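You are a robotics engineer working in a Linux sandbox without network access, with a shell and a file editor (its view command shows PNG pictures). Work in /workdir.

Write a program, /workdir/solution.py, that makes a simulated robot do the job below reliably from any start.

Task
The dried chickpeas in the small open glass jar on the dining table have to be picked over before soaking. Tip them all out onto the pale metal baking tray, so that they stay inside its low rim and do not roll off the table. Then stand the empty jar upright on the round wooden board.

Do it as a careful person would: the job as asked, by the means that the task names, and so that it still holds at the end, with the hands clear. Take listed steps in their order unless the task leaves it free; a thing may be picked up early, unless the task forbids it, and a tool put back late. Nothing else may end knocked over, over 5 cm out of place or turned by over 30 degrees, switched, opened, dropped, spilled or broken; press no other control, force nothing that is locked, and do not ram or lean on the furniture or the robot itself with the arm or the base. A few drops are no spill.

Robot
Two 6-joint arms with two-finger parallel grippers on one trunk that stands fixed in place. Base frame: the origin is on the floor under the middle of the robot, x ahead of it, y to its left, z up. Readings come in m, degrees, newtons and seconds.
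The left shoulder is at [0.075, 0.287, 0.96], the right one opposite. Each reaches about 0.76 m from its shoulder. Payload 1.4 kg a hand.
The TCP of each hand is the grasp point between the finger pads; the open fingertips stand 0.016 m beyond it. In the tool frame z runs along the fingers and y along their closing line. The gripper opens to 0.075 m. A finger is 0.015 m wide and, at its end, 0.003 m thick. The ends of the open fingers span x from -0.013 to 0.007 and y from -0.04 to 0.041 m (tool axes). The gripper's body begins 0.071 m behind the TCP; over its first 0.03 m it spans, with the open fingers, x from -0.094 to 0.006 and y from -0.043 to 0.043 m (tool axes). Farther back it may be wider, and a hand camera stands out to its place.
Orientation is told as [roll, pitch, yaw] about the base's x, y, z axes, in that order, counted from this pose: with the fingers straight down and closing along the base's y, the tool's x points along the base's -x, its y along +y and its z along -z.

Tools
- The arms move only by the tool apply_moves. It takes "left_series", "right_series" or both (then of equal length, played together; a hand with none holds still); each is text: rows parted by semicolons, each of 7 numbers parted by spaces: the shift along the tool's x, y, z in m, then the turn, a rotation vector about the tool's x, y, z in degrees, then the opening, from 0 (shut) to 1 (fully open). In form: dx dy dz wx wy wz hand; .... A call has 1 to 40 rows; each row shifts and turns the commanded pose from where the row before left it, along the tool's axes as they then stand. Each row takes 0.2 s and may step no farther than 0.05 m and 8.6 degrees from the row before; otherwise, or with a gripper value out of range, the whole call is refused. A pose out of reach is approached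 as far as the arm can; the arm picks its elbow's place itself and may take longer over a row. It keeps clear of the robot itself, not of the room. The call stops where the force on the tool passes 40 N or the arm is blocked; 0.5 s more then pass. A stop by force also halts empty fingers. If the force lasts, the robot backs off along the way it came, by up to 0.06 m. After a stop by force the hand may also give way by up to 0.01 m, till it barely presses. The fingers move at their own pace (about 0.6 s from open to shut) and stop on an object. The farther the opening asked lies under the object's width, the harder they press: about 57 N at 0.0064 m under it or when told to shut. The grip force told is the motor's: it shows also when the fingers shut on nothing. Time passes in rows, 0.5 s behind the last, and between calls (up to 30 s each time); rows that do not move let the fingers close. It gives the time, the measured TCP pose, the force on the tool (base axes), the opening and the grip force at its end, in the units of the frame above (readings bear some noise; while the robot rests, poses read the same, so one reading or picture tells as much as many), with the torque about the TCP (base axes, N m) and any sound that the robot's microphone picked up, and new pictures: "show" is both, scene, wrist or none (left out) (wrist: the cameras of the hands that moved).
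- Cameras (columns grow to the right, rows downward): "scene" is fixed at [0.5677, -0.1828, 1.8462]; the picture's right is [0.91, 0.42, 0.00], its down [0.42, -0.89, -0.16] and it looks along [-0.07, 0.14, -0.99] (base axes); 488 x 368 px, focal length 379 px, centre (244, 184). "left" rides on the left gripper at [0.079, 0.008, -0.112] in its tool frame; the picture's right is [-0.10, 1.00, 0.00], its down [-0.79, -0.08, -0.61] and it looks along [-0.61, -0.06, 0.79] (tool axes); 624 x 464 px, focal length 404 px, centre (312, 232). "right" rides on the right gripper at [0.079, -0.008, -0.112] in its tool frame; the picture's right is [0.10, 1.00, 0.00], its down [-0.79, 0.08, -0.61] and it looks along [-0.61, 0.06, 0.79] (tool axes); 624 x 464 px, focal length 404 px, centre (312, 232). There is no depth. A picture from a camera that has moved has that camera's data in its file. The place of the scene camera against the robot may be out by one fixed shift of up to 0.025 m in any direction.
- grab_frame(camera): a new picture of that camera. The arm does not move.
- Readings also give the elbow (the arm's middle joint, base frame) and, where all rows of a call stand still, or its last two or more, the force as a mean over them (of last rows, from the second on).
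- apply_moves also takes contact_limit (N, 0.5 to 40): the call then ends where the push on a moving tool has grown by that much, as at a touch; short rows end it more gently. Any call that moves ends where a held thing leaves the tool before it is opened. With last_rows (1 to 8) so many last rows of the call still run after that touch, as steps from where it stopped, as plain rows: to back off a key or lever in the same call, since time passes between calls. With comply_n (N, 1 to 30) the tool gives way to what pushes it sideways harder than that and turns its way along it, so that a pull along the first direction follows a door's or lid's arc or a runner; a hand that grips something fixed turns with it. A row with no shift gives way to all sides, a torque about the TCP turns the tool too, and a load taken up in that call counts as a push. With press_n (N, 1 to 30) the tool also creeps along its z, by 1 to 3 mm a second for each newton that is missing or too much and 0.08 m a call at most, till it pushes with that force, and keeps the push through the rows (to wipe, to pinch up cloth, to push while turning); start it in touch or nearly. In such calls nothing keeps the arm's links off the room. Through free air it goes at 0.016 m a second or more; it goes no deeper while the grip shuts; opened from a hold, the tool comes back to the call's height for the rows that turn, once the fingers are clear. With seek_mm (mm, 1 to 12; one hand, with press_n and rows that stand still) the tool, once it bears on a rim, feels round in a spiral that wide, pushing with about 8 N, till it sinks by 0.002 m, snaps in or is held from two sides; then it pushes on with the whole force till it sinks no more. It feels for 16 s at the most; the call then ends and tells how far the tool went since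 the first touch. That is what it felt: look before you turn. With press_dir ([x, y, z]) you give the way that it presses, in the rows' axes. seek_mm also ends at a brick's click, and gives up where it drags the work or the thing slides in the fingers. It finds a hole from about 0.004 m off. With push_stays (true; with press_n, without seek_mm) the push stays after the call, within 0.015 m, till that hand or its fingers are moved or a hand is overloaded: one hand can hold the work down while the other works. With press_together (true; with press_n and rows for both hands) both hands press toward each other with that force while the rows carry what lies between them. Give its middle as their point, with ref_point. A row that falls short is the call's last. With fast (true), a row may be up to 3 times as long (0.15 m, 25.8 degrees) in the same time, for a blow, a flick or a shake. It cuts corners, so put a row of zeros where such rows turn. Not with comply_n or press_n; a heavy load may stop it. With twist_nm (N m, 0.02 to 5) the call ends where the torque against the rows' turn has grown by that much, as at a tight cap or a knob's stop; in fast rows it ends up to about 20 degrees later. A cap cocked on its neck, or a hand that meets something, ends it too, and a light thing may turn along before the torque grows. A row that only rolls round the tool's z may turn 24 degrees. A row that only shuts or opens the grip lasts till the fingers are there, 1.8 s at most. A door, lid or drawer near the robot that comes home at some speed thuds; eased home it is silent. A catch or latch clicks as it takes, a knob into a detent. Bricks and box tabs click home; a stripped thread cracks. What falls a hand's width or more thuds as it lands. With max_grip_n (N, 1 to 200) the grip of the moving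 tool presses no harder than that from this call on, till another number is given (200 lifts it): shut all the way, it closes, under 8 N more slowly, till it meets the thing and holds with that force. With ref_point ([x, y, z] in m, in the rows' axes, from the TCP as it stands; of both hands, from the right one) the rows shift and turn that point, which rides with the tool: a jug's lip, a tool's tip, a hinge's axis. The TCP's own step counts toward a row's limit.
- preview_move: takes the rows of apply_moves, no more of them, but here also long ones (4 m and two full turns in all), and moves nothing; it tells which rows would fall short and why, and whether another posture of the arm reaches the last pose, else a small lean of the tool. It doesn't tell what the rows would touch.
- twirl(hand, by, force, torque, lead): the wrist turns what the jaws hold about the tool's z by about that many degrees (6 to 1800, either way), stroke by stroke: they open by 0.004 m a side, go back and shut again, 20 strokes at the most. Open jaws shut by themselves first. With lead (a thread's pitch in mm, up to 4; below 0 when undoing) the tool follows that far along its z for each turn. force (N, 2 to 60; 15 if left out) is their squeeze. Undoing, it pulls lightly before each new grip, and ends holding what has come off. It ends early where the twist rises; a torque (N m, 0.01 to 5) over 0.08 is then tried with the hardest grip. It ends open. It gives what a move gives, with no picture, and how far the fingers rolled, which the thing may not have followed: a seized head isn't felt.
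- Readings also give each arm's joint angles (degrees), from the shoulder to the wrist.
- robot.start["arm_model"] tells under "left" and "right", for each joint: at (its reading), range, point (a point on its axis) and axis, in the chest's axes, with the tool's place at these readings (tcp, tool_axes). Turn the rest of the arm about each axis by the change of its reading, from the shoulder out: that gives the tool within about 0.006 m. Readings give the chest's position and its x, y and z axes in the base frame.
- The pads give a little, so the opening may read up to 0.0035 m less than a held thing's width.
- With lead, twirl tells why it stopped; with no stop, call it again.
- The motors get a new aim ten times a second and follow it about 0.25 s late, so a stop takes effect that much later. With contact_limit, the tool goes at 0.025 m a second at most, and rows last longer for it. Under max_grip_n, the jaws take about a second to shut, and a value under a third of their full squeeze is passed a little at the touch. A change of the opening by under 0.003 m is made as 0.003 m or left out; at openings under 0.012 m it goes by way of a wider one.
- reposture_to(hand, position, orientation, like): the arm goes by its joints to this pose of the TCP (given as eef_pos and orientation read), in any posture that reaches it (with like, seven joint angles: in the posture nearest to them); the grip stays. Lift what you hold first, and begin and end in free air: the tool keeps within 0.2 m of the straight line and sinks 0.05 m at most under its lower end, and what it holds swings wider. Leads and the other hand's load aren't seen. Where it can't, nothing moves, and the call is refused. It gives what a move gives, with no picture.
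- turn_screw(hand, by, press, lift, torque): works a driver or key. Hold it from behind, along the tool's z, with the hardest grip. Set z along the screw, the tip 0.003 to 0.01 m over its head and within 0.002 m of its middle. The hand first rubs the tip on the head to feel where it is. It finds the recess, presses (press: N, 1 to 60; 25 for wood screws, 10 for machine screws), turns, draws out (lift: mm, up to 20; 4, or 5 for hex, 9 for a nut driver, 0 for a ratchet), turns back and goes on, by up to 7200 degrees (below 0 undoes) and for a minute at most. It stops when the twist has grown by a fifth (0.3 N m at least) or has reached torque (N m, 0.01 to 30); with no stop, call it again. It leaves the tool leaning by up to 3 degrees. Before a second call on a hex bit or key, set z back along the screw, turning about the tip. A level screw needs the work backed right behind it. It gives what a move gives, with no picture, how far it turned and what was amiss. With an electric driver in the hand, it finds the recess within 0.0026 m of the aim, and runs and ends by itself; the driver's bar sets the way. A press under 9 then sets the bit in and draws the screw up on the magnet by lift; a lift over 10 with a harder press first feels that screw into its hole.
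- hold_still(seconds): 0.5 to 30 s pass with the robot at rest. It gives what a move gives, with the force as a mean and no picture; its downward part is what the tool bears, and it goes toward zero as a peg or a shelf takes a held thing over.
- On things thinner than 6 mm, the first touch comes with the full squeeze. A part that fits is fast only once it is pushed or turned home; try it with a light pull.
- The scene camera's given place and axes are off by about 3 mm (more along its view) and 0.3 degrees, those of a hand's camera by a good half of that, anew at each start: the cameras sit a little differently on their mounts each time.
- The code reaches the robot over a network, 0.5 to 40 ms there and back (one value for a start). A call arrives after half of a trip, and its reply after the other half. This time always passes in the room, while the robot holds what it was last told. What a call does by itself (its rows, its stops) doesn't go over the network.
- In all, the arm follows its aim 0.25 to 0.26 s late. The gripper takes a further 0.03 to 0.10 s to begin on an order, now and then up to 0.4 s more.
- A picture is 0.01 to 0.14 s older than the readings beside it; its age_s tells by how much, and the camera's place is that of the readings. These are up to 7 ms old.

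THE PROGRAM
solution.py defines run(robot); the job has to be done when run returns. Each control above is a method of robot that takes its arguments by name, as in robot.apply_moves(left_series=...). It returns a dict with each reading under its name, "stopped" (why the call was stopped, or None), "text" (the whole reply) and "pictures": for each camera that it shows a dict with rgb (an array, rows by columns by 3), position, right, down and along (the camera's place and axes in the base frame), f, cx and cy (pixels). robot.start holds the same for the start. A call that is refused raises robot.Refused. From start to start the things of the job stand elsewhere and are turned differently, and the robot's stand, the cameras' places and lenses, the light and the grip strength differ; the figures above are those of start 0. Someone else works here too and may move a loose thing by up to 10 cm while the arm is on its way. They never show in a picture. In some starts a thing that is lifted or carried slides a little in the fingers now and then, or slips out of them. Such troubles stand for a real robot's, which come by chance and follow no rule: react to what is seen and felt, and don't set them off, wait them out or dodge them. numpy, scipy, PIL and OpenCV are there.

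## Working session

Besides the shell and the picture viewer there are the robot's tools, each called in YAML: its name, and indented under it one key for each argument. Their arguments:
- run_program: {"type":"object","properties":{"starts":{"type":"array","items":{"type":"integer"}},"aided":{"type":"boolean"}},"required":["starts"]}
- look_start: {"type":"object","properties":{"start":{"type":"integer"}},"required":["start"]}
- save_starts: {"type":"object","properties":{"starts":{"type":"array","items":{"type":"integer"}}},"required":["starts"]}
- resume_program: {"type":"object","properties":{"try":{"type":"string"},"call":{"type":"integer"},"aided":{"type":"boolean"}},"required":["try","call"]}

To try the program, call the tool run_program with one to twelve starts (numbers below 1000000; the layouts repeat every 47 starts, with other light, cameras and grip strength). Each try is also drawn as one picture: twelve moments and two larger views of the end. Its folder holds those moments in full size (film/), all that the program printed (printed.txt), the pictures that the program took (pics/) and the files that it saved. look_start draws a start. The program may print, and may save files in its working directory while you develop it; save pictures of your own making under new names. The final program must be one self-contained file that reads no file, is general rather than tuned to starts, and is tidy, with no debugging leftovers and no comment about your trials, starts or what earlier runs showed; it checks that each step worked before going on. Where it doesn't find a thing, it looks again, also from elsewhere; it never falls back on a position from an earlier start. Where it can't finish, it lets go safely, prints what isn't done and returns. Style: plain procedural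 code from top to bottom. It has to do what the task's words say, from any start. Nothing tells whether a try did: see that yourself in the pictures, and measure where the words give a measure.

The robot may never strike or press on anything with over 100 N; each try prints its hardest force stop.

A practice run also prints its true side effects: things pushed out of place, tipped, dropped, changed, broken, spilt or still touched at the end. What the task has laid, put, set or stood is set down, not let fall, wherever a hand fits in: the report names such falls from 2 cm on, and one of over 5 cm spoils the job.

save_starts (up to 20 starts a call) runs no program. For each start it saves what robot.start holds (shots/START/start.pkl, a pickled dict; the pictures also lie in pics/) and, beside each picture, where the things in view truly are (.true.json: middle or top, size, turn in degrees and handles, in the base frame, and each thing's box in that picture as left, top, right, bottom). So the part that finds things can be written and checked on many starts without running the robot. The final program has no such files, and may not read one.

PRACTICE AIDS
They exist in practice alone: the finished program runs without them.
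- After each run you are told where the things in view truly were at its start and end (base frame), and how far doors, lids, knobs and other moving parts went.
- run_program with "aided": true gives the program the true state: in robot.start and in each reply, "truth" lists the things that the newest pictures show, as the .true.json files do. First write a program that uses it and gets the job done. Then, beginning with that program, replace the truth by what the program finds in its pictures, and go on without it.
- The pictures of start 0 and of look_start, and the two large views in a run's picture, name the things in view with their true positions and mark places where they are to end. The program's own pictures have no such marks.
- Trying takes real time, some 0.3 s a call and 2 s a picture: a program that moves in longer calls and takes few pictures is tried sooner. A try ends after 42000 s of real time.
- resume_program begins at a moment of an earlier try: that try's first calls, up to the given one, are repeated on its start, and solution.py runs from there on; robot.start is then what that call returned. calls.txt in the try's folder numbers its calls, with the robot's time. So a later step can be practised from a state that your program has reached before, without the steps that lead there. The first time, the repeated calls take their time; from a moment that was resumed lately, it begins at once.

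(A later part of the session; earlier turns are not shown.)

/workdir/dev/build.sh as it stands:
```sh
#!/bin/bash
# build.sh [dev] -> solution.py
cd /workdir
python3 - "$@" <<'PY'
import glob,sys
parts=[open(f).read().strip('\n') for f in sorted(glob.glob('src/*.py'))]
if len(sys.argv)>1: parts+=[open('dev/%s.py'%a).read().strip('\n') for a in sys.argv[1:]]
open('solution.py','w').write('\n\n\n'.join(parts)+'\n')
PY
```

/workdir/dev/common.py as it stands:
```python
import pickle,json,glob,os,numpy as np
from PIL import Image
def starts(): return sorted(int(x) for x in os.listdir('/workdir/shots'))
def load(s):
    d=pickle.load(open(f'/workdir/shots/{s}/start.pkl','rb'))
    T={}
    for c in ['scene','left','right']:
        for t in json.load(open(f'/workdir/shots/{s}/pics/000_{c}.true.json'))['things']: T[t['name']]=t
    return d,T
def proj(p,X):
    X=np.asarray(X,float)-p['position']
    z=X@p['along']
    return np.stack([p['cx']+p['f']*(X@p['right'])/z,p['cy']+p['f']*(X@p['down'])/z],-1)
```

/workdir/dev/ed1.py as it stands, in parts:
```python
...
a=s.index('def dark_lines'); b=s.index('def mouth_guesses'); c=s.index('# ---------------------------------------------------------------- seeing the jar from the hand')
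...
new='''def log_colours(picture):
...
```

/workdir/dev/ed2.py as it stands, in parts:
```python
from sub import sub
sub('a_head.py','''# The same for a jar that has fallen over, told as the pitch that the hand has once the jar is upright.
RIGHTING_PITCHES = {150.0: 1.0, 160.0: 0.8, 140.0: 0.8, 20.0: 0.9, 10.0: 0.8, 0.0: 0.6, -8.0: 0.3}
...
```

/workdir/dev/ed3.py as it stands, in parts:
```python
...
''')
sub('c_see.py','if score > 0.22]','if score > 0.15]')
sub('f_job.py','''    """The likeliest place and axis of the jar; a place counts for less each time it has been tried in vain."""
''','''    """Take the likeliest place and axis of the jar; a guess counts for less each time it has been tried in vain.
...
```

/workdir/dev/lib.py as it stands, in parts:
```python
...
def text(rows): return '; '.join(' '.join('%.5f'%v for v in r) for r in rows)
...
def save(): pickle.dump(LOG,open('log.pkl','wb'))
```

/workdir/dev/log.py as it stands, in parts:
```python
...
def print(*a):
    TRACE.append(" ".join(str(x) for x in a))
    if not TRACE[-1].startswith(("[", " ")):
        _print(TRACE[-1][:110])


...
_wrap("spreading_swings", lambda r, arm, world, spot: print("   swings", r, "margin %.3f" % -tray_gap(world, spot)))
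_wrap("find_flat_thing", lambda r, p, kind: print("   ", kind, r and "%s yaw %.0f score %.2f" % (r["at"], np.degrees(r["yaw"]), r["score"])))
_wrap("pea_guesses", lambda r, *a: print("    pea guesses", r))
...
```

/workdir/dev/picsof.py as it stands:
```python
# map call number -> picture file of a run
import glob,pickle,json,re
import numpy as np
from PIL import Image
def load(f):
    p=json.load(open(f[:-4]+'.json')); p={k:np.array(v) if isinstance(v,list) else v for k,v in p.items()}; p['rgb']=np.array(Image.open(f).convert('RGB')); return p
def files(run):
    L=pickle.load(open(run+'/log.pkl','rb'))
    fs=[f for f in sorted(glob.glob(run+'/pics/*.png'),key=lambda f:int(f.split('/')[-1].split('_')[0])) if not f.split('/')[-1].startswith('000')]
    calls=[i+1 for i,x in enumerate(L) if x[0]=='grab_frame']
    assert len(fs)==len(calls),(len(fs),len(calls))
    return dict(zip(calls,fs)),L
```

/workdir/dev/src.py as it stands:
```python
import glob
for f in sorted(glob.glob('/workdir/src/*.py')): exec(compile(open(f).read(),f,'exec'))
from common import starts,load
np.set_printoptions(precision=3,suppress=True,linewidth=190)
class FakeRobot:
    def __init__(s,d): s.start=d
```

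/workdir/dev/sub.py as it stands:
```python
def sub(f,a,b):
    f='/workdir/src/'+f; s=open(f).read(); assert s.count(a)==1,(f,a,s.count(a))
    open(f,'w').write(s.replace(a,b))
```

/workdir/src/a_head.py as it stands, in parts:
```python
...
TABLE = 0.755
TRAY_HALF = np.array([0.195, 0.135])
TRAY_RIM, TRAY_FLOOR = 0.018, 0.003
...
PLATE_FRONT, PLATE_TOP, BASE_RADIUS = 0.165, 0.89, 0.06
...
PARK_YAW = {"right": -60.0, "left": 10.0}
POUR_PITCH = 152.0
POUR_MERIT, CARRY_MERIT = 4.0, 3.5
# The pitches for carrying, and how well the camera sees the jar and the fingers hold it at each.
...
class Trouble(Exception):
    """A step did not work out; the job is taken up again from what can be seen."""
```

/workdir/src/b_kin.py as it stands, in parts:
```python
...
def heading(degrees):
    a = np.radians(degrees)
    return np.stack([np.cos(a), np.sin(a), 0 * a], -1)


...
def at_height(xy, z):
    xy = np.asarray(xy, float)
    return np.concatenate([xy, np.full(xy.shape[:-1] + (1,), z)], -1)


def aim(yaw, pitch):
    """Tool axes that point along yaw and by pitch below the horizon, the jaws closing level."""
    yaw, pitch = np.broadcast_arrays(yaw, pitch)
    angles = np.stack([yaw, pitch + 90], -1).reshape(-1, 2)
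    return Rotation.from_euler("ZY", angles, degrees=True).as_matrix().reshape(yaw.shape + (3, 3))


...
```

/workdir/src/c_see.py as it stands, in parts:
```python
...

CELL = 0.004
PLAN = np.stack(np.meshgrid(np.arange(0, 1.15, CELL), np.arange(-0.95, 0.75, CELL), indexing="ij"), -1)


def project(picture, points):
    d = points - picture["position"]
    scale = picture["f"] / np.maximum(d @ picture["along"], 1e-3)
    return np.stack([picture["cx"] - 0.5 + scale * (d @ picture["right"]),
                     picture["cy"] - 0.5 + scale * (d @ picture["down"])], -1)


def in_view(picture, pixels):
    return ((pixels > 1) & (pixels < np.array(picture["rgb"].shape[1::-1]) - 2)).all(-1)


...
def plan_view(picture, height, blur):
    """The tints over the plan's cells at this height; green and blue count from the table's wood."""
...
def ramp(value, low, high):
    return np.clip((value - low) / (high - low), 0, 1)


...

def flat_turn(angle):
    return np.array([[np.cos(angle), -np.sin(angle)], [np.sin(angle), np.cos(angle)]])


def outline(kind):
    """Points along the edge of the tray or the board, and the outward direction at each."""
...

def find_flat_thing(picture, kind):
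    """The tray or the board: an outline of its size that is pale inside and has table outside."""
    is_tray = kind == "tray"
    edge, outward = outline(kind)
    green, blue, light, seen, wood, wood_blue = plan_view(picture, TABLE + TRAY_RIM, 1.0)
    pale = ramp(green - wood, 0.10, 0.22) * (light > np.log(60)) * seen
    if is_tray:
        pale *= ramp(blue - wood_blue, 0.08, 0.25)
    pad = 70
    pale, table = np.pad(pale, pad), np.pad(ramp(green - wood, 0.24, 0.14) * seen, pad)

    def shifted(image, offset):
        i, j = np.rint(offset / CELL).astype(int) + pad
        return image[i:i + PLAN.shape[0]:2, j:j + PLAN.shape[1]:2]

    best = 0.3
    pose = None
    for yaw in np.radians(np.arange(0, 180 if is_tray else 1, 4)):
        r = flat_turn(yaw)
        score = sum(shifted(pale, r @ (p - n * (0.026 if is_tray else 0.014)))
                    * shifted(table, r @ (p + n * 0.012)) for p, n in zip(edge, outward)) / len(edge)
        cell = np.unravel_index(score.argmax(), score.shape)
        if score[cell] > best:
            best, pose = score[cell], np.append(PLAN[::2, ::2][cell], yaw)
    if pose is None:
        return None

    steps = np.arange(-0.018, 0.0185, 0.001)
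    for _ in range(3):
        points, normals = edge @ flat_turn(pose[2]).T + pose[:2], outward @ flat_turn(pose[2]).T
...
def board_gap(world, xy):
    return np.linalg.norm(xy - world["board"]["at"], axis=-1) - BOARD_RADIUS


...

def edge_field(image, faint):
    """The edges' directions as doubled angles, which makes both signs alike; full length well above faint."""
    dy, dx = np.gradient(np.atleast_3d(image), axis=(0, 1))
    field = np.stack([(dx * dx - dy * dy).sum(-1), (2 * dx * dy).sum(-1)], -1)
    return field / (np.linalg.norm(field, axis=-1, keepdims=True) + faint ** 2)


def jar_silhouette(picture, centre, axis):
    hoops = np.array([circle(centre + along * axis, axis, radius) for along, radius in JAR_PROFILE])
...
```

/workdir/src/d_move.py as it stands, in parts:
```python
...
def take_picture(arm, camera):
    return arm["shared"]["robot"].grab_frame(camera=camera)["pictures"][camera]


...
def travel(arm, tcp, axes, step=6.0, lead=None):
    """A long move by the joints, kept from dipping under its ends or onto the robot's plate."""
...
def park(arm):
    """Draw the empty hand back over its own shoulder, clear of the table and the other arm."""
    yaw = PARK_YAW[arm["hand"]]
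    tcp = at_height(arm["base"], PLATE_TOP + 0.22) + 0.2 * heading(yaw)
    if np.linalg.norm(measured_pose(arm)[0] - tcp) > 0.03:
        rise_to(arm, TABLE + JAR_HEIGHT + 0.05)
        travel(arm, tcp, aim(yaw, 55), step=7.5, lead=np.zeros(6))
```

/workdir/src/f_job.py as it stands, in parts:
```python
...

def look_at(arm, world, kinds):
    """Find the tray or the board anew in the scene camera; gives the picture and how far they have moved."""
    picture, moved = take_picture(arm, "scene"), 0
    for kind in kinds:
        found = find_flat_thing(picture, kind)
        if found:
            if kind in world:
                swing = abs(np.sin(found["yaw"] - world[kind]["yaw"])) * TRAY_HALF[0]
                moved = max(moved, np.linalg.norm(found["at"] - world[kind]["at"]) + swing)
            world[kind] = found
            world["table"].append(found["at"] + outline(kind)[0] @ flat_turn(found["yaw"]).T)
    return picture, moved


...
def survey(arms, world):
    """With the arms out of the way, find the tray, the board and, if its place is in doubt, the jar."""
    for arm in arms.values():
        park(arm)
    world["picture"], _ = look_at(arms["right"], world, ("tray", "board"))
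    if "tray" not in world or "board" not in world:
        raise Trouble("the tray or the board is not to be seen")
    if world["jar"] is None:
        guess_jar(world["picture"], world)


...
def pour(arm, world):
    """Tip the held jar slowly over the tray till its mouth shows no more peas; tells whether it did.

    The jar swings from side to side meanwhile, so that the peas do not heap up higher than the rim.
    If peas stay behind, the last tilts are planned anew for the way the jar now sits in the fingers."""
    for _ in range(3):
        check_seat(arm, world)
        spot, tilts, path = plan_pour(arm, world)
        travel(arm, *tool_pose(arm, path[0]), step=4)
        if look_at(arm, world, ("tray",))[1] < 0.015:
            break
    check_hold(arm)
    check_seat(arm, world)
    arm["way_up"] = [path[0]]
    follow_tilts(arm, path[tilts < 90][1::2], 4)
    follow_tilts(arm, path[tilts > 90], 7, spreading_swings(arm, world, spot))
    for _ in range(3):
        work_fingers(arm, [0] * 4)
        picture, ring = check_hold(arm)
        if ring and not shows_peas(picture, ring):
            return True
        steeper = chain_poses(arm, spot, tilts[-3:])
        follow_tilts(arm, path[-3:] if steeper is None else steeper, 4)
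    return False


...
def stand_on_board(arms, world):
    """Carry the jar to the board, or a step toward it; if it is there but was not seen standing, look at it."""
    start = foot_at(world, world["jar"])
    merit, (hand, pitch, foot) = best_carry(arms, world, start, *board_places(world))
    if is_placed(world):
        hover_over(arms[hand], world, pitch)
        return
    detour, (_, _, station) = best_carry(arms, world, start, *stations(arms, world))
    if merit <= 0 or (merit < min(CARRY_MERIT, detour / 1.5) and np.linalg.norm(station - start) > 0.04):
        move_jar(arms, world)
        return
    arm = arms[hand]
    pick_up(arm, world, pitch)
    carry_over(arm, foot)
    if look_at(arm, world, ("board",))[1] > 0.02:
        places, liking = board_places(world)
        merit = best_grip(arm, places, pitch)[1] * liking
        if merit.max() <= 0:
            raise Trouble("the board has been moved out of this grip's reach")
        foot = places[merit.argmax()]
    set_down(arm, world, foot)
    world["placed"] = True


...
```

```bash
cd /workdir/dev; python3 - <<'E'
from src import *
rows={}
for s in starts():
    d,T=load(s)
    t=T.get('baking tray'); b=T.get('round serving board'); j=T.get('jelly jar')
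    p=d['pictures']['scene']
    vis=None
    if t:
        e=outline('tray')[0]@flat_turn(np.radians(t['yaw'])).T+t['centre'][:2]
        vis=in_view(p,project(p,at_height(e,TABLE+.018))).mean()
    vb=in_view(p,project(p,at_height(outline('board')[0]+b['centre'][:2],TABLE+.018))).mean() if b else None
    rows.setdefault(s%47,[]).append((s,t and t['centre'][:2],t and t['yaw'],vis,vb))
for k in sorted(rows):
    print(k,rows[k][0][1],rows[k][0][2],[ (r[0],None if r[3] is None else round(r[3],2),None if r[4] is None else round(r[4],2)) for r in rows[k]], len({str(r[1]) for r in rows[k]}))
E
```

```text
0 [0.742, -0.149] 45.0 [(0, np.float64(1.0), np.float64(1.0)), (47, np.float64(1.0), np.float64(1.0)), (1034, np.float64(1.0), np.float64(1.0)), (1081, np.float64(0.98), np.float64(1.0))] 1
1 [0.672, -0.078] 45.0 [(1, np.float64(1.0), np.float64(1.0)), (48, np.float64(1.0), np.float64(1.0)), (1035, np.float64(1.0), np.float64(1.0)), (1082, np.float64(1.0), np.float64(1.0))] 1
2 [0.636, -0.113] 45.0 [(2, np.float64(0.95), np.float64(1.0)), (49, np.float64(1.0), np.float64(1.0)), (1036, np.float64(0.93), np.float64(1.0)), (1083, np.float64(1.0), np.float64(1.0))] 1
3 [0.707, -0.113] 45.0 [(3, np.float64(1.0), np.float64(1.0)), (50, np.float64(0.89), np.float64(1.0)), (1037, np.float64(1.0), np.float64(1.0)), (1084, np.float64(0.9), np.float64(1.0))] 1
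4 [0.672, -0.149] 45.0 [(4, np.float64(0.95), np.float64(1.0)), (1038, np.float64(1.0), np.float64(1.0)), (1085, np.float64(0.67), np.float64(1.0))] 2
5 [0.707, -0.113] 45.0 [(5, np.float64(1.0), np.float64(1.0)), (1039, np.float64(1.0), np.float64(1.0)), (1086, np.float64(1.0), np.float64(1.0))] 1
6 [0.742, -0.078] 45.0 [(6, np.float64(1.0), np.float64(1.0)), (1040, np.float64(1.0), np.float64(1.0)), (1087, np.float64(1.0), np.float64(1.0))] 1
7 [0.707, -0.113] 45.0 [(7, np.float64(1.0), np.float64(1.0)), (1041, np.float64(0.9), np.float64(1.0)), (1088, np.float64(1.0), np.float64(1.0))] 1
8 [0.672, -0.149] 45.0 [(8, np.float64(1.0), np.float64(1.0)), (1042, np.float64(1.0), np.float64(1.0)), (1089, np.float64(0.82), np.float64(1.0))] 2
9 [0.707, -0.113] 45.0 [(9, np.float64(1.0), np.float64(1.0)), (1043, np.float64(0.93), np.float64(1.0)), (1090, np.float64(1.0), np.float64(1.0))] 1
10 [0.778, -0.113] 45.0 [(10, np.float64(1.0), np.float64(1.0)), (57, np.float64(1.0), np.float64(1.0)), (1044, np.float64(1.0), np.float64(1.0)), (1091, np.float64(1.0), np.float64(1.0))] 1
11 [0.707, -0.113] 45.0 [(11, np.float64(1.0), np.float64(1.0)), (1045, np.float64(1.0), np.float64(1.0)), (1092, np.float64(1.0), np.float64(1.0))] 1
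12 [0.672, -0.078] 45.0 [(12, np.float64(1.0), np.float64(1.0)), (1046, np.float64(1.0), np.float64(1.0)), (1093, np.float64(1.0), np.float64(1.0))] 1
13 [0.57, -0.23] 0.0 [(13, np.float64(1.0), np.float64(1.0)), (60, np.float64(0.72), np.float64(1.0)), (107, np.float64(1.0), np.float64(1.0)), (154, np.float64(1.0), np.float64(1.0)), (201, np.float64(0.74), np.float64(1.0)), (1000, np.float64(0.94), np.float64(1.0)), (1047, np.float64(1.0), np.float64(1.0)), (1094, np.float64(1.0), np.float64(1.0))] 1
14 [0.742, -0.149] 45.0 [(14, np.float64(1.0), np.float64(1.0)), (1001, np.float64(0.76), np.float64(1.0)), (1048, np.float64(1.0), np.float64(1.0)), (1095, np.float64(1.0), np.float64(1.0))] 2
15 [0.707, -0.113] 45.0 [(15, np.float64(0.84), np.float64(1.0)), (1002, np.float64(0.92), np.float64(1.0)), (1049, np.float64(1.0), np.float64(1.0)), (1096, np.float64(1.0), np.float64(1.0))] 1
16 [0.742, -0.078] 45.0 [(16, np.float64(1.0), np.float64(1.0)), (1003, np.float64(0.95), np.float64(1.0)), (1050, np.float64(1.0), np.float64(1.0)), (1097, np.float64(0.83), np.float64(1.0))] 1
17 [0.742, -0.149] 45.0 [(17, np.float64(0.97), np.float64(1.0)), (1004, np.float64(1.0), np.float64(1.0)), (1051, np.float64(1.0), np.float64(1.0)), (1098, np.float64(1.0), np.float64(1.0))] 2
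18 [0.707, -0.042] 45.0 [(18, np.float64(1.0), np.float64(1.0)), (1005, np.float64(0.86), np.float64(1.0)), (1052, np.float64(1.0), np.float64(1.0)), (1099, np.float64(1.0), np.float64(1.0))] 2
19 [0.707, -0.042] 45.0 [(19, np.float64(1.0), np.float64(1.0)), (1006, np.float64(0.97), np.float64(1.0)), (1053, np.float64(1.0), np.float64(1.0))] 2
20 [0.37, -0.58] 0.0 [(20, np.float64(1.0), np.float64(1.0)), (67, np.float64(1.0), np.float64(1.0)), (114, np.float64(1.0), np.float64(1.0)), (161, np.float64(1.0), np.float64(1.0)), (208, np.float64(1.0), np.float64(1.0)), (1007, np.float64(1.0), np.float64(1.0)), (1054, np.float64(1.0), np.float64(1.0))] 1
21 [0.707, -0.043] 45.0 [(21, np.float64(1.0), np.float64(1.0)), (1008, np.float64(1.0), np.float64(1.0)), (1055, np.float64(1.0), np.float64(1.0))] 2
22 [0.742, -0.149] 45.0 [(22, np.float64(1.0), np.float64(1.0)), (1009, np.float64(1.0), np.float64(1.0)), (1056, np.float64(1.0), np.float64(1.0))] 2
23 [0.742, -0.149] 45.0 [(23, np.float64(1.0), np.float64(1.0)), (1010, np.float64(1.0), np.float64(1.0)), (1057, np.float64(1.0), np.float64(1.0))] 1
24 [0.742, -0.078] 45.0 [(24, np.float64(1.0), np.float64(1.0)), (1011, np.float64(1.0), np.float64(1.0)), (1058, np.float64(1.0), np.float64(1.0))] 1
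25 [0.707, -0.113] 45.0 [(25, np.float64(0.92), np.float64(1.0)), (1012, np.float64(1.0), np.float64(1.0)), (1059, np.float64(1.0), np.float64(1.0))] 1
26 [0.707, -0.113] 45.0 [(26, np.float64(0.98), np.float64(1.0)), (1013, np.float64(0.97), np.float64(1.0)), (1060, np.float64(1.0), np.float64(1.0))] 1
27 [0.742, -0.149] 45.0 [(27, np.float64(1.0), np.float64(1.0)), (1014, np.float64(1.0), np.float64(1.0)), (1061, np.float64(1.0), np.float64(1.0))] 2
28 [0.742, -0.149] 45.0 [(28, np.float64(1.0), np.float64(1.0)), (1015, np.float64(1.0), np.float64(1.0)), (1062, np.float64(0.78), np.float64(1.0))] 1
29 [0.742, -0.149] 45.0 [(29, np.float64(1.0), np.float64(1.0)), (1016, np.float64(1.0), np.float64(1.0)), (1063, np.float64(0.84), np.float64(1.0))] 2
30 [0.742, -0.078] 45.0 [(30, np.float64(1.0), np.float64(1.0)), (1017, np.float64(0.82), np.float64(1.0)), (1064, np.float64(0.82), np.float64(1.0))] 1
31 [0.672, -0.149] 45.0 [(31, np.float64(1.0), np.float64(1.0)), (1018, np.float64(0.85), np.float64(1.0)), (1065, np.float64(0.99), np.float64(1.0))] 1
32 [0.672, -0.149] 45.0 [(32, np.float64(0.92), np.float64(1.0)), (1019, np.float64(0.65), np.float64(1.0)), (1066, np.float64(0.78), np.float64(1.0))] 1
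33 [0.707, -0.113] 45.0 [(33, np.float64(0.75), np.float64(1.0)), (1020, np.float64(1.0), np.float64(1.0)), (1067, np.float64(1.0), np.float64(1.0))] 1
34 [0.707, -0.113] 45.0 [(34, np.float64(0.64), np.float64(1.0)), (1021, np.float64(1.0), np.float64(1.0)), (1068, np.float64(0.73), np.float64(1.0))] 1
35 [0.707, -0.043] 45.0 [(35, np.float64(0.83), np.float64(1.0)), (1022, np.float64(1.0), np.float64(1.0)), (1069, np.float64(0.92), np.float64(1.0))] 2
36 [0.672, -0.149] 45.0 [(36, np.float64(0.89), np.float64(1.0)), (1023, np.float64(0.69), np.float64(1.0)), (1070, np.float64(1.0), np.float64(1.0))] 2
37 [0.742, -0.148] 45.0 [(37, np.float64(1.0), np.float64(1.0)), (1024, np.float64(0.97), np.float64(1.0)), (1071, np.float64(0.76), np.float64(1.0))] 2
38 [0.672, -0.078] 45.0 [(38, np.float64(1.0), np.float64(1.0)), (1025, np.float64(0.97), np.float64(1.0)), (1072, np.float64(0.86), np.float64(1.0))] 1
39 [0.707, -0.113] 45.0 [(39, np.float64(1.0), np.float64(1.0)), (1026, np.float64(0.92), np.float64(1.0)), (1073, np.float64(0.84), np.float64(1.0))] 1
40 [0.672, -0.149] 45.0 [(40, np.float64(0.84), np.float64(1.0)), (1027, np.float64(0.86), np.float64(1.0)), (1074, np.float64(1.0), np.float64(1.0))] 1
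41 [0.57, -0.23] 0.0 [(41, np.float64(0.76), np.float64(1.0)), (1028, np.float64(1.0), np.float64(1.0)), (1075, np.float64(1.0), np.float64(1.0))] 1
42 [0.707, -0.113] 45.0 [(42, np.float64(0.8), np.float64(1.0)), (1029, np.float64(0.91), np.float64(1.0)), (1076, np.float64(1.0), np.float64(1.0))] 1
43 [0.742, -0.078] 45.0 [(43, np.float64(1.0), np.float64(1.0)), (1030, np.float64(1.0), np.float64(1.0)), (1077, np.float64(1.0), np.float64(1.0))] 1
44 [0.37, -0.53] 0.0 [(44, np.float64(1.0), np.float64(1.0)), (1031, np.float64(0.97), np.float64(1.0)), (1078, np.float64(0.92), np.float64(1.0))] 1
45 [0.742, -0.078] 45.0 [(45, np.float64(1.0), np.float64(1.0)), (1032, np.float64(1.0), np.float64(1.0)), (1079, np.float64(0.74), np.float64(1.0))] 1
46 [0.742, -0.149] 45.0 [(46, np.float64(1.0), np.float64(1.0)), (1033, np.float64(1.0), np.float64(1.0)), (1080, np.float64(0.84), np.float64(1.0))] 1
```

```bash
cd /workdir/dev; cat > flatset.py <<'E'
# scene pictures with the true tray and board
from src import *
from picsof import load as lp
import glob,re,pickle,os
def items():
    lay={}
    for s in starts():
        d,T=load(s); tr={'tray':np.array(T['baking tray']['centre'][:2]+[np.radians(T['baking tray']['yaw'])]),'board':np.array(T['round serving board']['centre'][:2]+[0])}
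        lay.setdefault(s%47,tr)
        yield 'shot%d'%s,'start',d['pictures']['scene'],tr
    for r in sorted(glob.glob('/workdir/runs/0[2-9]*')):
        if int(r.split('/')[-1][:3])<22: continue
        s=int(r.split('start')[-1])
        fs=[f for f in sorted(glob.glob(r+'/pics/*_scene.png')) if not f.split('/')[-1].startswith('000')]
        if 28<=int(r.split('/')[-1][:3])<=32: fs=fs[:1]
        for i,f in enumerate(fs[:5]):
            yield r.split('/')[-1]+':'+f.split('/')[-1][:3],('first' if i==0 else 'later'),lp(f),lay[s%47]
if __name__=='__main__':
    L=list(items()); pickle.dump(L,open('flatset.pkl','wb')); print(len(L))
E
python3 flatset.py; cat > t_flat.py <<'E'
from src import *
import pickle,sys
from multiprocessing import Pool
L=pickle.load(open('flatset.pkl','rb'))
def one(i):
    n,k,p,tr=L[i]; out=[]
    for kind in ('tray','board'):
        f=find_flat_thing(p,kind)
        out.append((np.nan,np.nan,0) if f is None else (np.linalg.norm(f['at']-tr[kind][:2]),np.degrees(np.arcsin(abs(np.sin(f['yaw']-tr[kind][2])))),f['score']))
    return out
if __name__=='__main__':
    cv2.setNumThreads(1)
    R=np.array(Pool(2).map(one,range(len(L))))
    pickle.dump(R,open('flatres.pkl','wb'))
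    for (n,k,p,tr),r in zip(L,R):
        if not (r[0,0]<.03 and r[0,1]<4 and r[1,0]<.03): print(n,k,r.round(3).tolist())
    for j in (0,1):
        ok=R[:,j,0]<.03; print('err pct',np.percentile(R[ok,j,0],[50,90,100]),'score pct',np.percentile(R[ok,j,2],[0,1,10,50]))
E
time OMP_NUM_THREADS=1 python3 t_flat.py
```

```text
641
025_start505:050 later [[0.367, 68.934, 0.479], [0.018, 0.0, 1.0]]
025_start505:054 later [[0.46, 83.431, 0.48], [0.018, 0.0, 1.0]]
026_start514:004 first [[0.038, 0.213, 0.684], [0.008, 0.0, 1.0]]
026_start514:063 later [[0.038, 0.185, 0.674], [0.008, 0.0, 1.0]]
026_start514:070 later [[0.038, 0.233, 0.672], [0.008, 0.0, 1.0]]
026_start514:077 later [[0.038, 0.187, 0.672], [0.008, 0.0, 1.0]]
034_start577:004 first [[0.45, 44.135, 0.483], [0.006, 0.0, 1.0]]
034_start577:024 later [[0.386, 30.594, 0.566], [0.007, 0.0, 0.849]]
034_start577:026 later [[0.377, 41.023, 0.519], [0.007, 0.0, 0.922]]
034_start577:028 later [[0.374, 56.311, 0.532], [0.006, 0.0, 0.925]]
034_start577:071 later [[0.214, 0.873, 0.475], [0.006, 0.0, 0.998]]
err pct [0.014 0.019 0.025] score pct [0.507 0.554 0.663 0.923]
err pct [0.014 0.02  0.028] score pct [0.695 0.733 0.867 1.   ]
real	1m2.677s
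user	2m0.670s
sys	0m2.224s
```

```bash
cd /workdir/dev; cat > v_flat.py <<'E'
from src import *
import pickle,sys
from PIL import Image,ImageDraw
L={n:(p,tr) for n,k,p,tr in pickle.load(open('flatset.pkl','rb'))}
names=sys.argv[2:]; W=Image.new('RGB',(488*3,368*(-(-len(names)//3))))
for i,n in enumerate(names):
    p,tr=L[n]; im=Image.fromarray(p['rgb']); d=ImageDraw.Draw(im)
    f=find_flat_thing(p,'tray')
    for pose,c in ((tr['tray'],'green'),(f and np.append(f['at'],f['yaw']),'red')):
        if pose is None: continue
        for x,y in project(p,at_height(outline('tray')[0]@flat_turn(pose[2]).T+pose[:2],TABLE+.018)): d.point((x,y),fill=c); d.point((x+1,y),fill=c)
    d.text((3,3),n,fill=(0,255,255)); W.paste(im,(i%3*488,i//3*368))
W.save(sys.argv[1])
E
python3 v_flat.py ../pics/a1.png 025_start505:050 026_start514:004 034_start577:004 034_start577:024 shot34 shot1019
```

```text
(no output)
```

View /workdir/pics/a1.png

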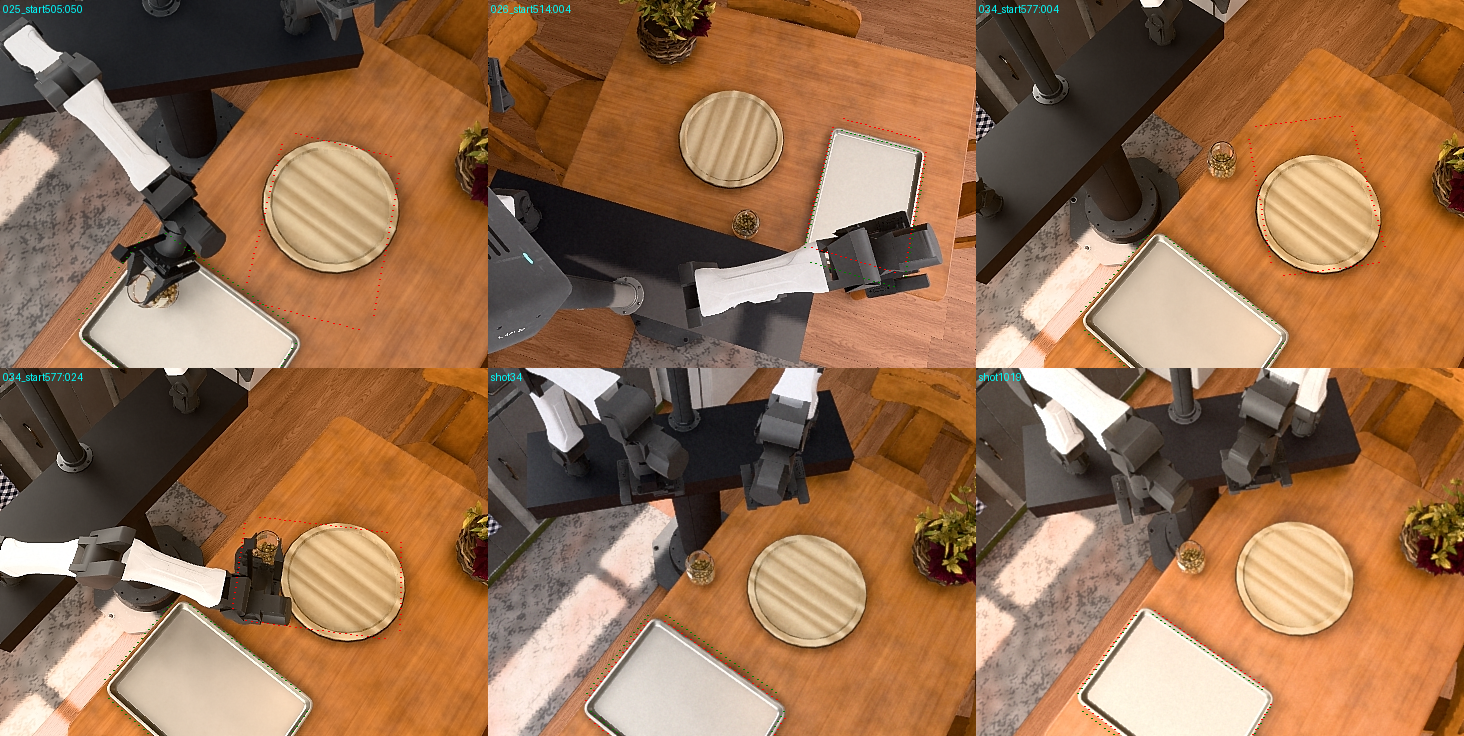

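```bash
cd /workdir/dev; cat > t_flat2.py <<'E'
from src import *
import pickle,sys
from multiprocessing import Pool
L=pickle.load(open('flatset.pkl','rb'))
def maps(p,kind):
    is_tray=kind=='tray'
    edge,outward=outline(kind)
    green, blue, light, seen, wood, wood_blue = plan_view(p, TABLE + TRAY_RIM, 1.0)
    pale = ramp(green - wood, 0.10, 0.22) * (light > np.log(60))
    if is_tray: pale *= ramp(blue - wood_blue, 0.08, 0.25)
    table = ramp(green - wood, 0.24, 0.14)
    hidden = ~seen | (light < np.log(60))&(green-wood>.14)
    ef = cv2.GaussianBlur(edge_field(np.dstack([green,blue,light]),0.03),(0,0),1.0)
    pad=70
    P=lambda a,v=0: np.pad(a.astype(np.float32),pad,constant_values=v)
    pale,table,sn,e0,e1=P(pale*seen),P(table*seen),P(seen),P(ef[...,0]*seen),P(ef[...,1]*seen)
    vis=P(~hidden)
    def sh(image, offset):
        i, j = np.rint(offset / CELL).astype(int) + pad
        return image[i:i + PLAN.shape[0]:2, j:j + PLAN.shape[1]:2]
    yaws=np.radians(np.arange(0,180 if is_tray else 1,4)); out=[]
    for yaw in yaws:
        r=flat_turn(yaw); A=B=V=I=IV=C=0
        for q,n in zip(edge@r.T,outward@r.T):
            pin=sh(pale,q-n*(.026 if is_tray else .014))
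            A=A+pin*sh(table,q+n*.012)
            e=(n[1]**2-n[0]**2)*sh(e0,q-n*.003)+2*n[0]*n[1]*sh(e1,q-n*.003)
            B=B+pin*e
            C=C+pin*e*sh(table,q+n*.012)
            V=V+sh(sn,q)
        for q in edge[::2]@r.T*.55:
            I=I+sh(pale,q); IV=IV+sh(sn,q)
        out.append([A/len(edge),B/len(edge),C/len(edge),V/len(edge),I/len(edge[::2]),IV/len(edge[::2])])
    return yaws,np.moveaxis(np.array(out),1,0)
VAR={'old':lambda A,B,C,V,I,IV:A,
 'A*I':lambda A,B,C,V,I,IV:A*I/(IV+.05),
 'B':lambda A,B,C,V,I,IV:B,
 'C':lambda A,B,C,V,I,IV:C,
 'A+B':lambda A,B,C,V,I,IV:(A+B)/2,
 'B+C':lambda A,B,C,V,I,IV:(C+B)/2,
 '(B+C)I':lambda A,B,C,V,I,IV:(C+B)/2*I/(IV+.05),
 '(A+B)I':lambda A,B,C,V,I,IV:(A+B)/2*I/(IV+.05),
 '(B+C)I/V':lambda A,B,C,V,I,IV:(C+B)/2*I/(IV+.05)/(.5+.5*V),
}
def one(i):
    n,k,p,tr=L[i]; kind=KIND; yaws,M=maps(p,kind); t=tr[kind]
    d=np.linalg.norm(PLAN[::2,::2]-t[:2],axis=-1)[None]+0*yaws[:,None,None]; a=np.abs(np.sin(yaws-t[2]))[:,None,None]+0*d
    near=(d<.03)&(a<.1); far=(d>.06)|(a>.2)
    return [(S[near].max(),S[far].max(),S[d>.2].max(),d.ravel()[S.argmax()]) for S in (f(*M) for f in VAR.values())]
KIND=sys.argv[1]
if __name__=='__main__':
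    cv2.setNumThreads(1)
    R=np.array(Pool(2).map(one,range(len(L))))
    for j,v in enumerate(VAR):
        r=R[:,j]; ratio=r[:,1]/r[:,0]; w=np.argsort(-ratio)[:4]
        print('%-9s true min %.2f p1 %.2f med %.2f | elsewhere max %.2f | ratio max %.2f p99 %.2f | elsewhere ratio %.2f | err max %.3f'%(v,r[:,0].min(),np.percentile(r[:,0],1),np.median(r[:,0]),r[:,2].max(),ratio.max(),np.percentile(ratio,99),(r[:,2]/r[:,0]).max(),r[:,3].max()),[L[i][0] for i in w])
E
time OMP_NUM_THREADS=1 python3 t_flat2.py tray; time OMP_NUM_THREADS=1 python3 t_flat2.py board
```

```text
old       true min 0.31 p1 0.48 med 0.92 | elsewhere max 0.65 | ratio max 1.71 p99 1.00 | elsewhere ratio 1.71 | err max 0.463 ['034_start577:028', '034_start577:026', '034_start577:024', '025_start505:054']
A*I       true min 0.29 p1 0.45 med 0.85 | elsewhere max 0.57 | ratio max 1.49 p99 0.94 | elsewhere ratio 1.49 | err max 0.396 ['034_start577:028', '034_start577:026', '034_start577:024', '034_start577:071']
B         true min 0.41 p1 0.53 med 0.91 | elsewhere max 0.54 | ratio max 0.88 p99 0.78 | elsewhere ratio 0.75 | err max 0.033 ['shot208', '024_start490:024', '025_start498:061', '034_start579:094']
C         true min 0.29 p1 0.44 med 0.83 | elsewhere max 0.41 | ratio max 0.88 p99 0.84 | elsewhere ratio 0.88 | err max 0.033 ['034_start577:026', '034_start577:071', '034_start577:028', '034_start577:004']
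A+B       true min 0.42 p1 0.53 med 0.89 | elsewhere max 0.47 | ratio max 0.94 p99 0.80 | elsewhere ratio 0.94 | err max 0.033 ['034_start577:028', '034_start577:026', '025_start505:050', '025_start505:054']
B+C       true min 0.40 p1 0.50 med 0.85 | elsewhere max 0.42 | ratio max 0.80 p99 0.73 | elsewhere ratio 0.69 | err max 0.033 ['024_start490:024', '026_start506:022', '025_start503:071', 'shot42']
(B+C)I    true min 0.35 p1 0.44 med 0.81 | elsewhere max 0.38 | ratio max 0.80 p99 0.75 | elsewhere ratio 0.69 | err max 0.033 ['026_start514:004', '026_start514:063', '026_start514:070', '026_start514:077']
(A+B)I    true min 0.37 p1 0.47 med 0.83 | elsewhere max 0.42 | ratio max 0.84 p99 0.78 | elsewhere ratio 0.84 | err max 0.033 ['034_start577:028', '034_start577:026', '026_start514:004', '025_start505:054']
(B+C)I/V  true min 0.42 p1 0.47 med 0.82 | elsewhere max 0.38 | ratio max 0.83 p99 0.75 | elsewhere ratio 0.67 | err max 0.033 ['034_start585:025', '026_start514:004', '026_start514:063', '026_start514:070']
old       true min 0.70 p1 0.73 med 1.00 | elsewhere max 0.57 | ratio max 0.69 p99 0.67 | elsewhere ratio 0.69 | err max 0.031 ['033_start569:090', '034_start580:096', '027_start552:094', '026_start511:089']
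A*I       true min 0.49 p1 0.62 med 0.95 | elsewhere max 0.54 | ratio max 0.94 p99 0.74 | elsewhere ratio 0.94 | err max 0.031 ['027_start552:094', 'shot30', '034_start580:096', '026_start511:089']
B         true min 0.41 p1 0.52 med 0.78 | elsewhere max 0.48 | ratio max 0.96 p99 0.76 | elsewhere ratio 0.96 | err max 0.028 ['034_start580:096', '027_start552:094', 'shot30', '033_start569:090']
C         true min 0.49 p1 0.54 med 0.78 | elsewhere max 0.38 | ratio max 0.71 p99 0.63 | elsewhere ratio 0.71 | err max 0.028 ['shot30', 'shot1088', '027_start552:094', 'shot1045']
A+B       true min 0.53 p1 0.64 med 0.89 | elsewhere max 0.50 | ratio max 0.79 p99 0.70 | elsewhere ratio 0.79 | err max 0.028 ['034_start580:096', '027_start552:094', '033_start569:090', 'shot30']
B+C       true min 0.46 p1 0.54 med 0.78 | elsewhere max 0.42 | ratio max 0.78 p99 0.69 | elsewhere ratio 0.78 | err max 0.028 ['034_start580:096', '027_start552:094', 'shot30', 'shot1088']
(B+C)I    true min 0.33 p1 0.46 med 0.74 | elsewhere max 0.40 | ratio max 1.11 p99 0.76 | elsewhere ratio 1.11 | err max 0.418 ['027_start552:094', 'shot30', '034_start580:096', 'shot1046']
(A+B)I    true min 0.39 p1 0.54 med 0.85 | elsewhere max 0.47 | ratio max 1.11 p99 0.78 | elsewhere ratio 1.11 | err max 0.030 ['027_start552:094', '034_start580:096', 'shot30', 'shot1046']
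(B+C)I/V  true min 0.33 p1 0.46 med 0.74 | elsewhere max 0.40 | ratio max 1.11 p99 0.76 | elsewhere ratio 1.11 | err max 0.418 ['027_start552:094', 'shot30', '034_start580:096', 'shot1046']
real	6m11.313s
user	11m33.985s
sys	0m31.398s

real	0m14.059s
user	0m22.750s
sys	0m3.861s
```

```bash
cd /workdir; rm -rf src_v4; cp -r src src_v4; cd dev; python3 - <<'E'
from sub import sub
sub('c_see.py','''def edge_field(image, faint):
    """The edges' directions as doubled angles, which makes both signs alike; full length well above faint."""
    dy, dx = np.gradient(np.atleast_3d(image), axis=(0, 1))
    field = np.stack([(dx * dx - dy * dy).sum(-1), (2 * dx * dy).sum(-1)], -1)
    return field / (np.linalg.norm(field, axis=-1, keepdims=True) + faint ** 2)


''','')
sub('c_see.py','''def flat_turn(angle):''','''def edge_field(image, faint):
    """The edges' directions as doubled angles, which makes both signs alike; full length well above faint."""
    dy, dx = np.gradient(np.atleast_3d(image), axis=(0, 1))
    field = np.stack([(dx * dx - dy * dy).sum(-1), (2 * dx * dy).sum(-1)], -1)
    return field / (np.linalg.norm(field, axis=-1, keepdims=True) + faint ** 2)


def flat_turn(angle):''')
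sub('c_see.py','''def find_flat_thing(picture, kind):
    """The tray or the board: an outline of its size that is pale inside and has table outside."""
''','''def find_flat_thing(picture, world, kind):
    """The tray or the board: an outline of its size that is pale inside and has table outside.

    The tray may stand at the table's very edge, so for it the straight lines of its rim count more than the table."""
''')
sub('c_see.py','''        pale *= ramp(blue - wood_blue, 0.08, 0.25)
    pad = 70
    pale, table = np.pad(pale, pad), np.pad(ramp(green - wood, 0.24, 0.14) * seen, pad)
''','''        pale *= ramp(blue - wood_blue, 0.08, 0.25) * ("board" not in world or board_gap(world, PLAN) > 0)
    lines = cv2.GaussianBlur(edge_field(np.dstack([green, blue, light]), 0.03), (0, 0), 1.0)
    pad = 70
    pale, table, square, slant = (np.pad(image * seen, pad).astype(np.float32) for image in
                                  (pale, ramp(green - wood, 0.24, 0.14), lines[..., 0], lines[..., 1]))
''')
sub('c_see.py','''    best = 0.3
    pose = None
    for yaw in np.radians(np.arange(0, 180 if is_tray else 1, 4)):
        r = flat_turn(yaw)
        score = sum(shifted(pale, r @ (p - n * (0.026 if is_tray else 0.014)))
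                    * shifted(table, r @ (p + n * 0.012)) for p, n in zip(edge, outward)) / len(edge)
''','''    def is_rim(p, n):
        if not is_tray:
            return shifted(pale, p - 0.014 * n) * shifted(table, p + 0.012 * n)
        line = (n[1] ** 2 - n[0] ** 2) * shifted(square, p - 0.003 * n) + 2 * n.prod() * shifted(slant, p - 0.003 * n)
        return shifted(pale, p - 0.026 * n) * line * (1 + shifted(table, p + 0.012 * n)) / 2

    best, pose = LEAST_OUTLINE[kind], None
    for yaw in np.radians(np.arange(0, 180 if is_tray else 1, 4)):
        score = sum(map(is_rim, edge @ flat_turn(yaw).T, outward @ flat_turn(yaw).T)) / len(edge)
''')
sub('c_see.py','''CELL = 0.004
''','''CELL = 0.004
LEAST_OUTLINE = {"tray": 0.33, "board": 0.6}
''')
sub('f_job.py','''def look_at(arm, world, kinds):
    """Find the tray or the board anew in the scene camera; gives the picture and how far they have moved."""
    picture, moved = take_picture(arm, "scene"), 0
    for kind in kinds:
        found = find_flat_thing(picture, kind)
        if found:
            if kind in world:
                swing = abs(np.sin(found["yaw"] - world[kind]["yaw"])) * TRAY_HALF[0]
                moved = max(moved, np.linalg.norm(found["at"] - world[kind]["at"]) + swing)
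            world[kind] = found
            world["table"].append(found["at"] + outline(kind)[0] @ flat_turn(found["yaw"]).T)
    return picture, moved
''','''def locate(world, kind, pictures):
    """Find the tray or the board anew in the best of these pictures; gives how far it has moved."""
    finds = filter(None, (find_flat_thing(picture, world, kind) for picture in pictures))
    found = max(finds, key=lambda find: find["score"], default=None)
    if not found:
        return 0
    before, world[kind] = world.get(kind, found), found
    world["table"].append(found["at"] + outline(kind)[0] @ flat_turn(found["yaw"]).T)
    return np.linalg.norm(found["at"] - before["at"]) + abs(np.sin(found["yaw"] - before["yaw"])) * TRAY_HALF[0]


def look_around(arms):
    """Pictures of the table from the hand cameras, held high and turned several ways."""
    pictures = []
    for hand, arm in arms.items():
        for yaw in LOOK_YAWS[hand]:
            travel(arm, at_height(arm["base"], PLATE_TOP + 0.22) + 0.3 * heading(yaw), aim(yaw, 95))
            pictures.append(take_picture(arm, hand))
        park(arm)
    return pictures
''')
sub('f_job.py','''    world["picture"], _ = look_at(arms["right"], world, ("tray", "board"))
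    if "tray" not in world or "board" not in world:
        raise Trouble("the tray or the board is not to be seen")
''','''    world["picture"] = take_picture(arms["right"], "scene")
    for kind in ("board", "tray"):
        locate(world, kind, [world["picture"]])
        if kind not in world:
            locate(world, kind, look_around(arms))
        if kind not in world:
            raise Trouble("the %s is not to be seen" % kind)
''')
sub('f_job.py','''look_at(arm, world, ("tray",))[1] < 0.015''','''locate(world, "tray", [take_picture(arm, "scene")]) < 0.015''')
sub('f_job.py','''look_at(arm, world, ("board",))[1] > 0.02''','''locate(world, "board", [take_picture(arm, "scene")]) > 0.02''')
sub('a_head.py','''POUR_PITCH = 152.0
''','''LOOK_YAWS = {"right": (-50.0, -15.0, 20.0), "left": (20.0, -15.0)}
POUR_PITCH = 152.0
''')
E
sed -i 's/lambda r, p, kind: print("   ", kind/lambda r, p, world, kind: print("   ", kind/' log.py
sed -i "s/find_flat_thing(p,'tray')/find_flat_thing(p,{},'tray')/" verify.py ends.py v_flat.py
cat > t_flat.py <<'E'
from src import *
import pickle,sys
from multiprocessing import Pool
L=pickle.load(open('flatset.pkl','rb'))
def one(i):
    n,k,p,tr=L[i]; out=[]; w={}
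    for kind in ('board','tray'):
        f=find_flat_thing(p,w,kind)
        if f: w[kind]=f
        out.append((np.nan,np.nan,0) if f is None else (np.linalg.norm(f['at']-tr[kind][:2]),np.degrees(np.arcsin(abs(np.sin(f['yaw']-tr[kind][2])))),f['score']))
    # with the true tray painted over in table wood: the best wrong match
    q=dict(p); q['rgb']=p['rgb'].copy()
    c=project(p,at_height((np.array([[1,1],[1,-1],[-1,-1],[-1,1]])*(TRAY_HALF+.03))@flat_turn(tr['tray'][2]).T+tr['tray'][:2],TABLE+.01))
    cv2.fillConvexPoly(q['rgb'],np.rint(c).astype(np.int32),(40,40,40))
    LEAST_OUTLINE['tray']=0.05
    ls=globals()['least_squares']
    import types
    f=None
    if i%2==0:
        f=find_flat_thing(q,w,'tray')
    LEAST_OUTLINE['tray']=0.33
    out.append((0,0,f['score'] if f else 0))
    return out
if __name__=='__main__':
    cv2.setNumThreads(1)
    R=np.array(Pool(2).map(one,range(len(L))))
    pickle.dump(R,open('flatres.pkl','wb'))
    for (n,k,p,tr),r in zip(L,R):
        if not (r[0,0]<.03 and r[1,1]<4 and r[1,0]<.03): print(n,k,r.round(3).tolist())
    for j in (0,1):
        ok=R[:,j,0]<.03; print('err pct',np.percentile(R[ok,j,0],[50,90,100]),'score pct',np.percentile(R[ok,j,2],[0,1,10,50]))
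    print('false',np.percentile(R[::2,2,2],[50,90,99,100]),[L[i][0] for i in np.argsort(-R[:,2,2])[:5]])
E
time OMP_NUM_THREADS=1 python3 t_flat.py
```

```text
err pct [0.014 0.02  0.028] score pct [0.695 0.733 0.867 1.   ]
err pct [0.014 0.019 0.025] score pct [0.396 0.504 0.635 0.853]
false [0.261 0.298 0.343 0.398] ['026_start515:099', '026_start515:036', '024_start488:068', '024_start488:135', '024_start488:004']
real	5m20.307s
user	10m19.120s
sys	0m9.554s
```

```bash
cd /workdir/dev; cat > t_flat3.py <<'E'
from src import *
import pickle,sys
from multiprocessing import Pool
L=[x for x in pickle.load(open('flatset.pkl','rb')) if x[1]!='later']
def aug(p,tr,i):
    g=np.random.default_rng(i); q=dict(p); rgb=p['rgb'].astype(np.float32)
    rgb=rgb*g.uniform(.85,1.15,3)*g.uniform(.75,1.2)
    rgb=cv2.GaussianBlur(rgb,(0,0),g.uniform(.1,.9))+g.normal(size=rgb.shape)*g.uniform(0,4)
    rgb=np.clip(rgb,0,255).astype(np.uint8)
    u,v=project(p,at_height(tr['tray'][:2],TABLE)); h,w=rgb.shape[:2]
    b=project(p,at_height(tr['board'][:2],TABLE)); m=g.integers(5,40)
    if abs(v-b[1])>abs(u-b[0]):
        if v>b[1]: rgb=rgb[:int(v)+m]
        else: k=max(int(v)-m,0); rgb=rgb[k:]; q['cy']=p['cy']-k
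    else:
        if u>b[0]: rgb=rgb[:,:int(u)+m]
        else: k=max(int(u)-m,0); rgb=rgb[:,k:]; q['cx']=p['cx']-k
    q['rgb']=np.ascontiguousarray(rgb); return q
def one(i):
    n,k,p,tr=L[i]; p=aug(p,tr,i); out=[]; w={}
    for kind in ('board','tray'):
        f=find_flat_thing(p,w,kind)
        if f: w[kind]=f
        out.append((np.nan,np.nan,0) if f is None else (np.linalg.norm(f['at']-tr[kind][:2]),np.degrees(np.arcsin(abs(np.sin(f['yaw']-tr[kind][2])))),f['score']))
    return out
if __name__=='__main__':
    cv2.setNumThreads(1)
    R=np.array(Pool(2).map(one,range(len(L))))
    print(len(L))
    for i,((n,k,p,tr),r) in enumerate(zip(L,R)):
        if not (r[0,0]<.03 and r[1,1]<4 and r[1,0]<.03): print(i,n,k,r.round(3).tolist())
    for j in (0,1):
        ok=R[:,j,0]<.03; print('err pct',np.percentile(R[ok,j,0],[50,90,100]),'score pct',np.percentile(R[ok,j,2],[0,1,10,50]))
E
time OMP_NUM_THREADS=1 python3 t_flat3.py
```

```text
285
34 shot34 start [[0.018, 0.0, 1.0], [nan, nan, 0.0]]
44 shot44 start [[0.015, 0.0, 1.0], [nan, nan, 0.0]]
52 shot60 start [[0.014, 0.0, 1.0], [nan, nan, 0.0]]
53 shot67 start [[0.016, 0.0, 0.954], [nan, nan, 0.0]]
57 shot161 start [[0.014, 0.0, 1.0], [nan, nan, 0.0]]
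59 shot208 start [[0.016, 0.0, 0.85], [nan, nan, 0.0]]
83 shot1023 start [[0.02, 0.0, 1.0], [nan, nan, 0.0]]
145 shot1085 start [[0.014, 0.0, 1.0], [nan, nan, 0.0]]
180 024_start484:004 first [[0.021, 0.0, 1.0], [nan, nan, 0.0]]
201 025_start505:004 first [[0.018, 0.0, 1.0], [nan, nan, 0.0]]
215 027_start530:004 first [[0.018, 0.0, 1.0], [nan, nan, 0.0]]
263 033_start566:004 first [[0.018, 0.0, 1.0], [nan, nan, 0.0]]
274 034_start577:004 first [[0.006, 0.0, 1.0], [nan, nan, 0.0]]
err pct [0.014 0.02  0.028] score pct [0.693 0.731 0.84  1.   ]
err pct [0.014 0.019 0.025] score pct [0.332 0.344 0.4   0.517]
real	1m31.538s
user	2m58.296s
sys	0m1.205s
```

```bash
cd /workdir; cat > dev/blind.py <<'E'
# ---- development only: the scene camera finds neither tray nor board
_find_flat = find_flat_thing


def find_flat_thing(picture, world, kind):
    return None if picture["rgb"].shape[1] < 600 else _find_flat(picture, world, kind)
E
dev/build.sh log blind; python3 -c "import solution"
```

```text
(no output)
```

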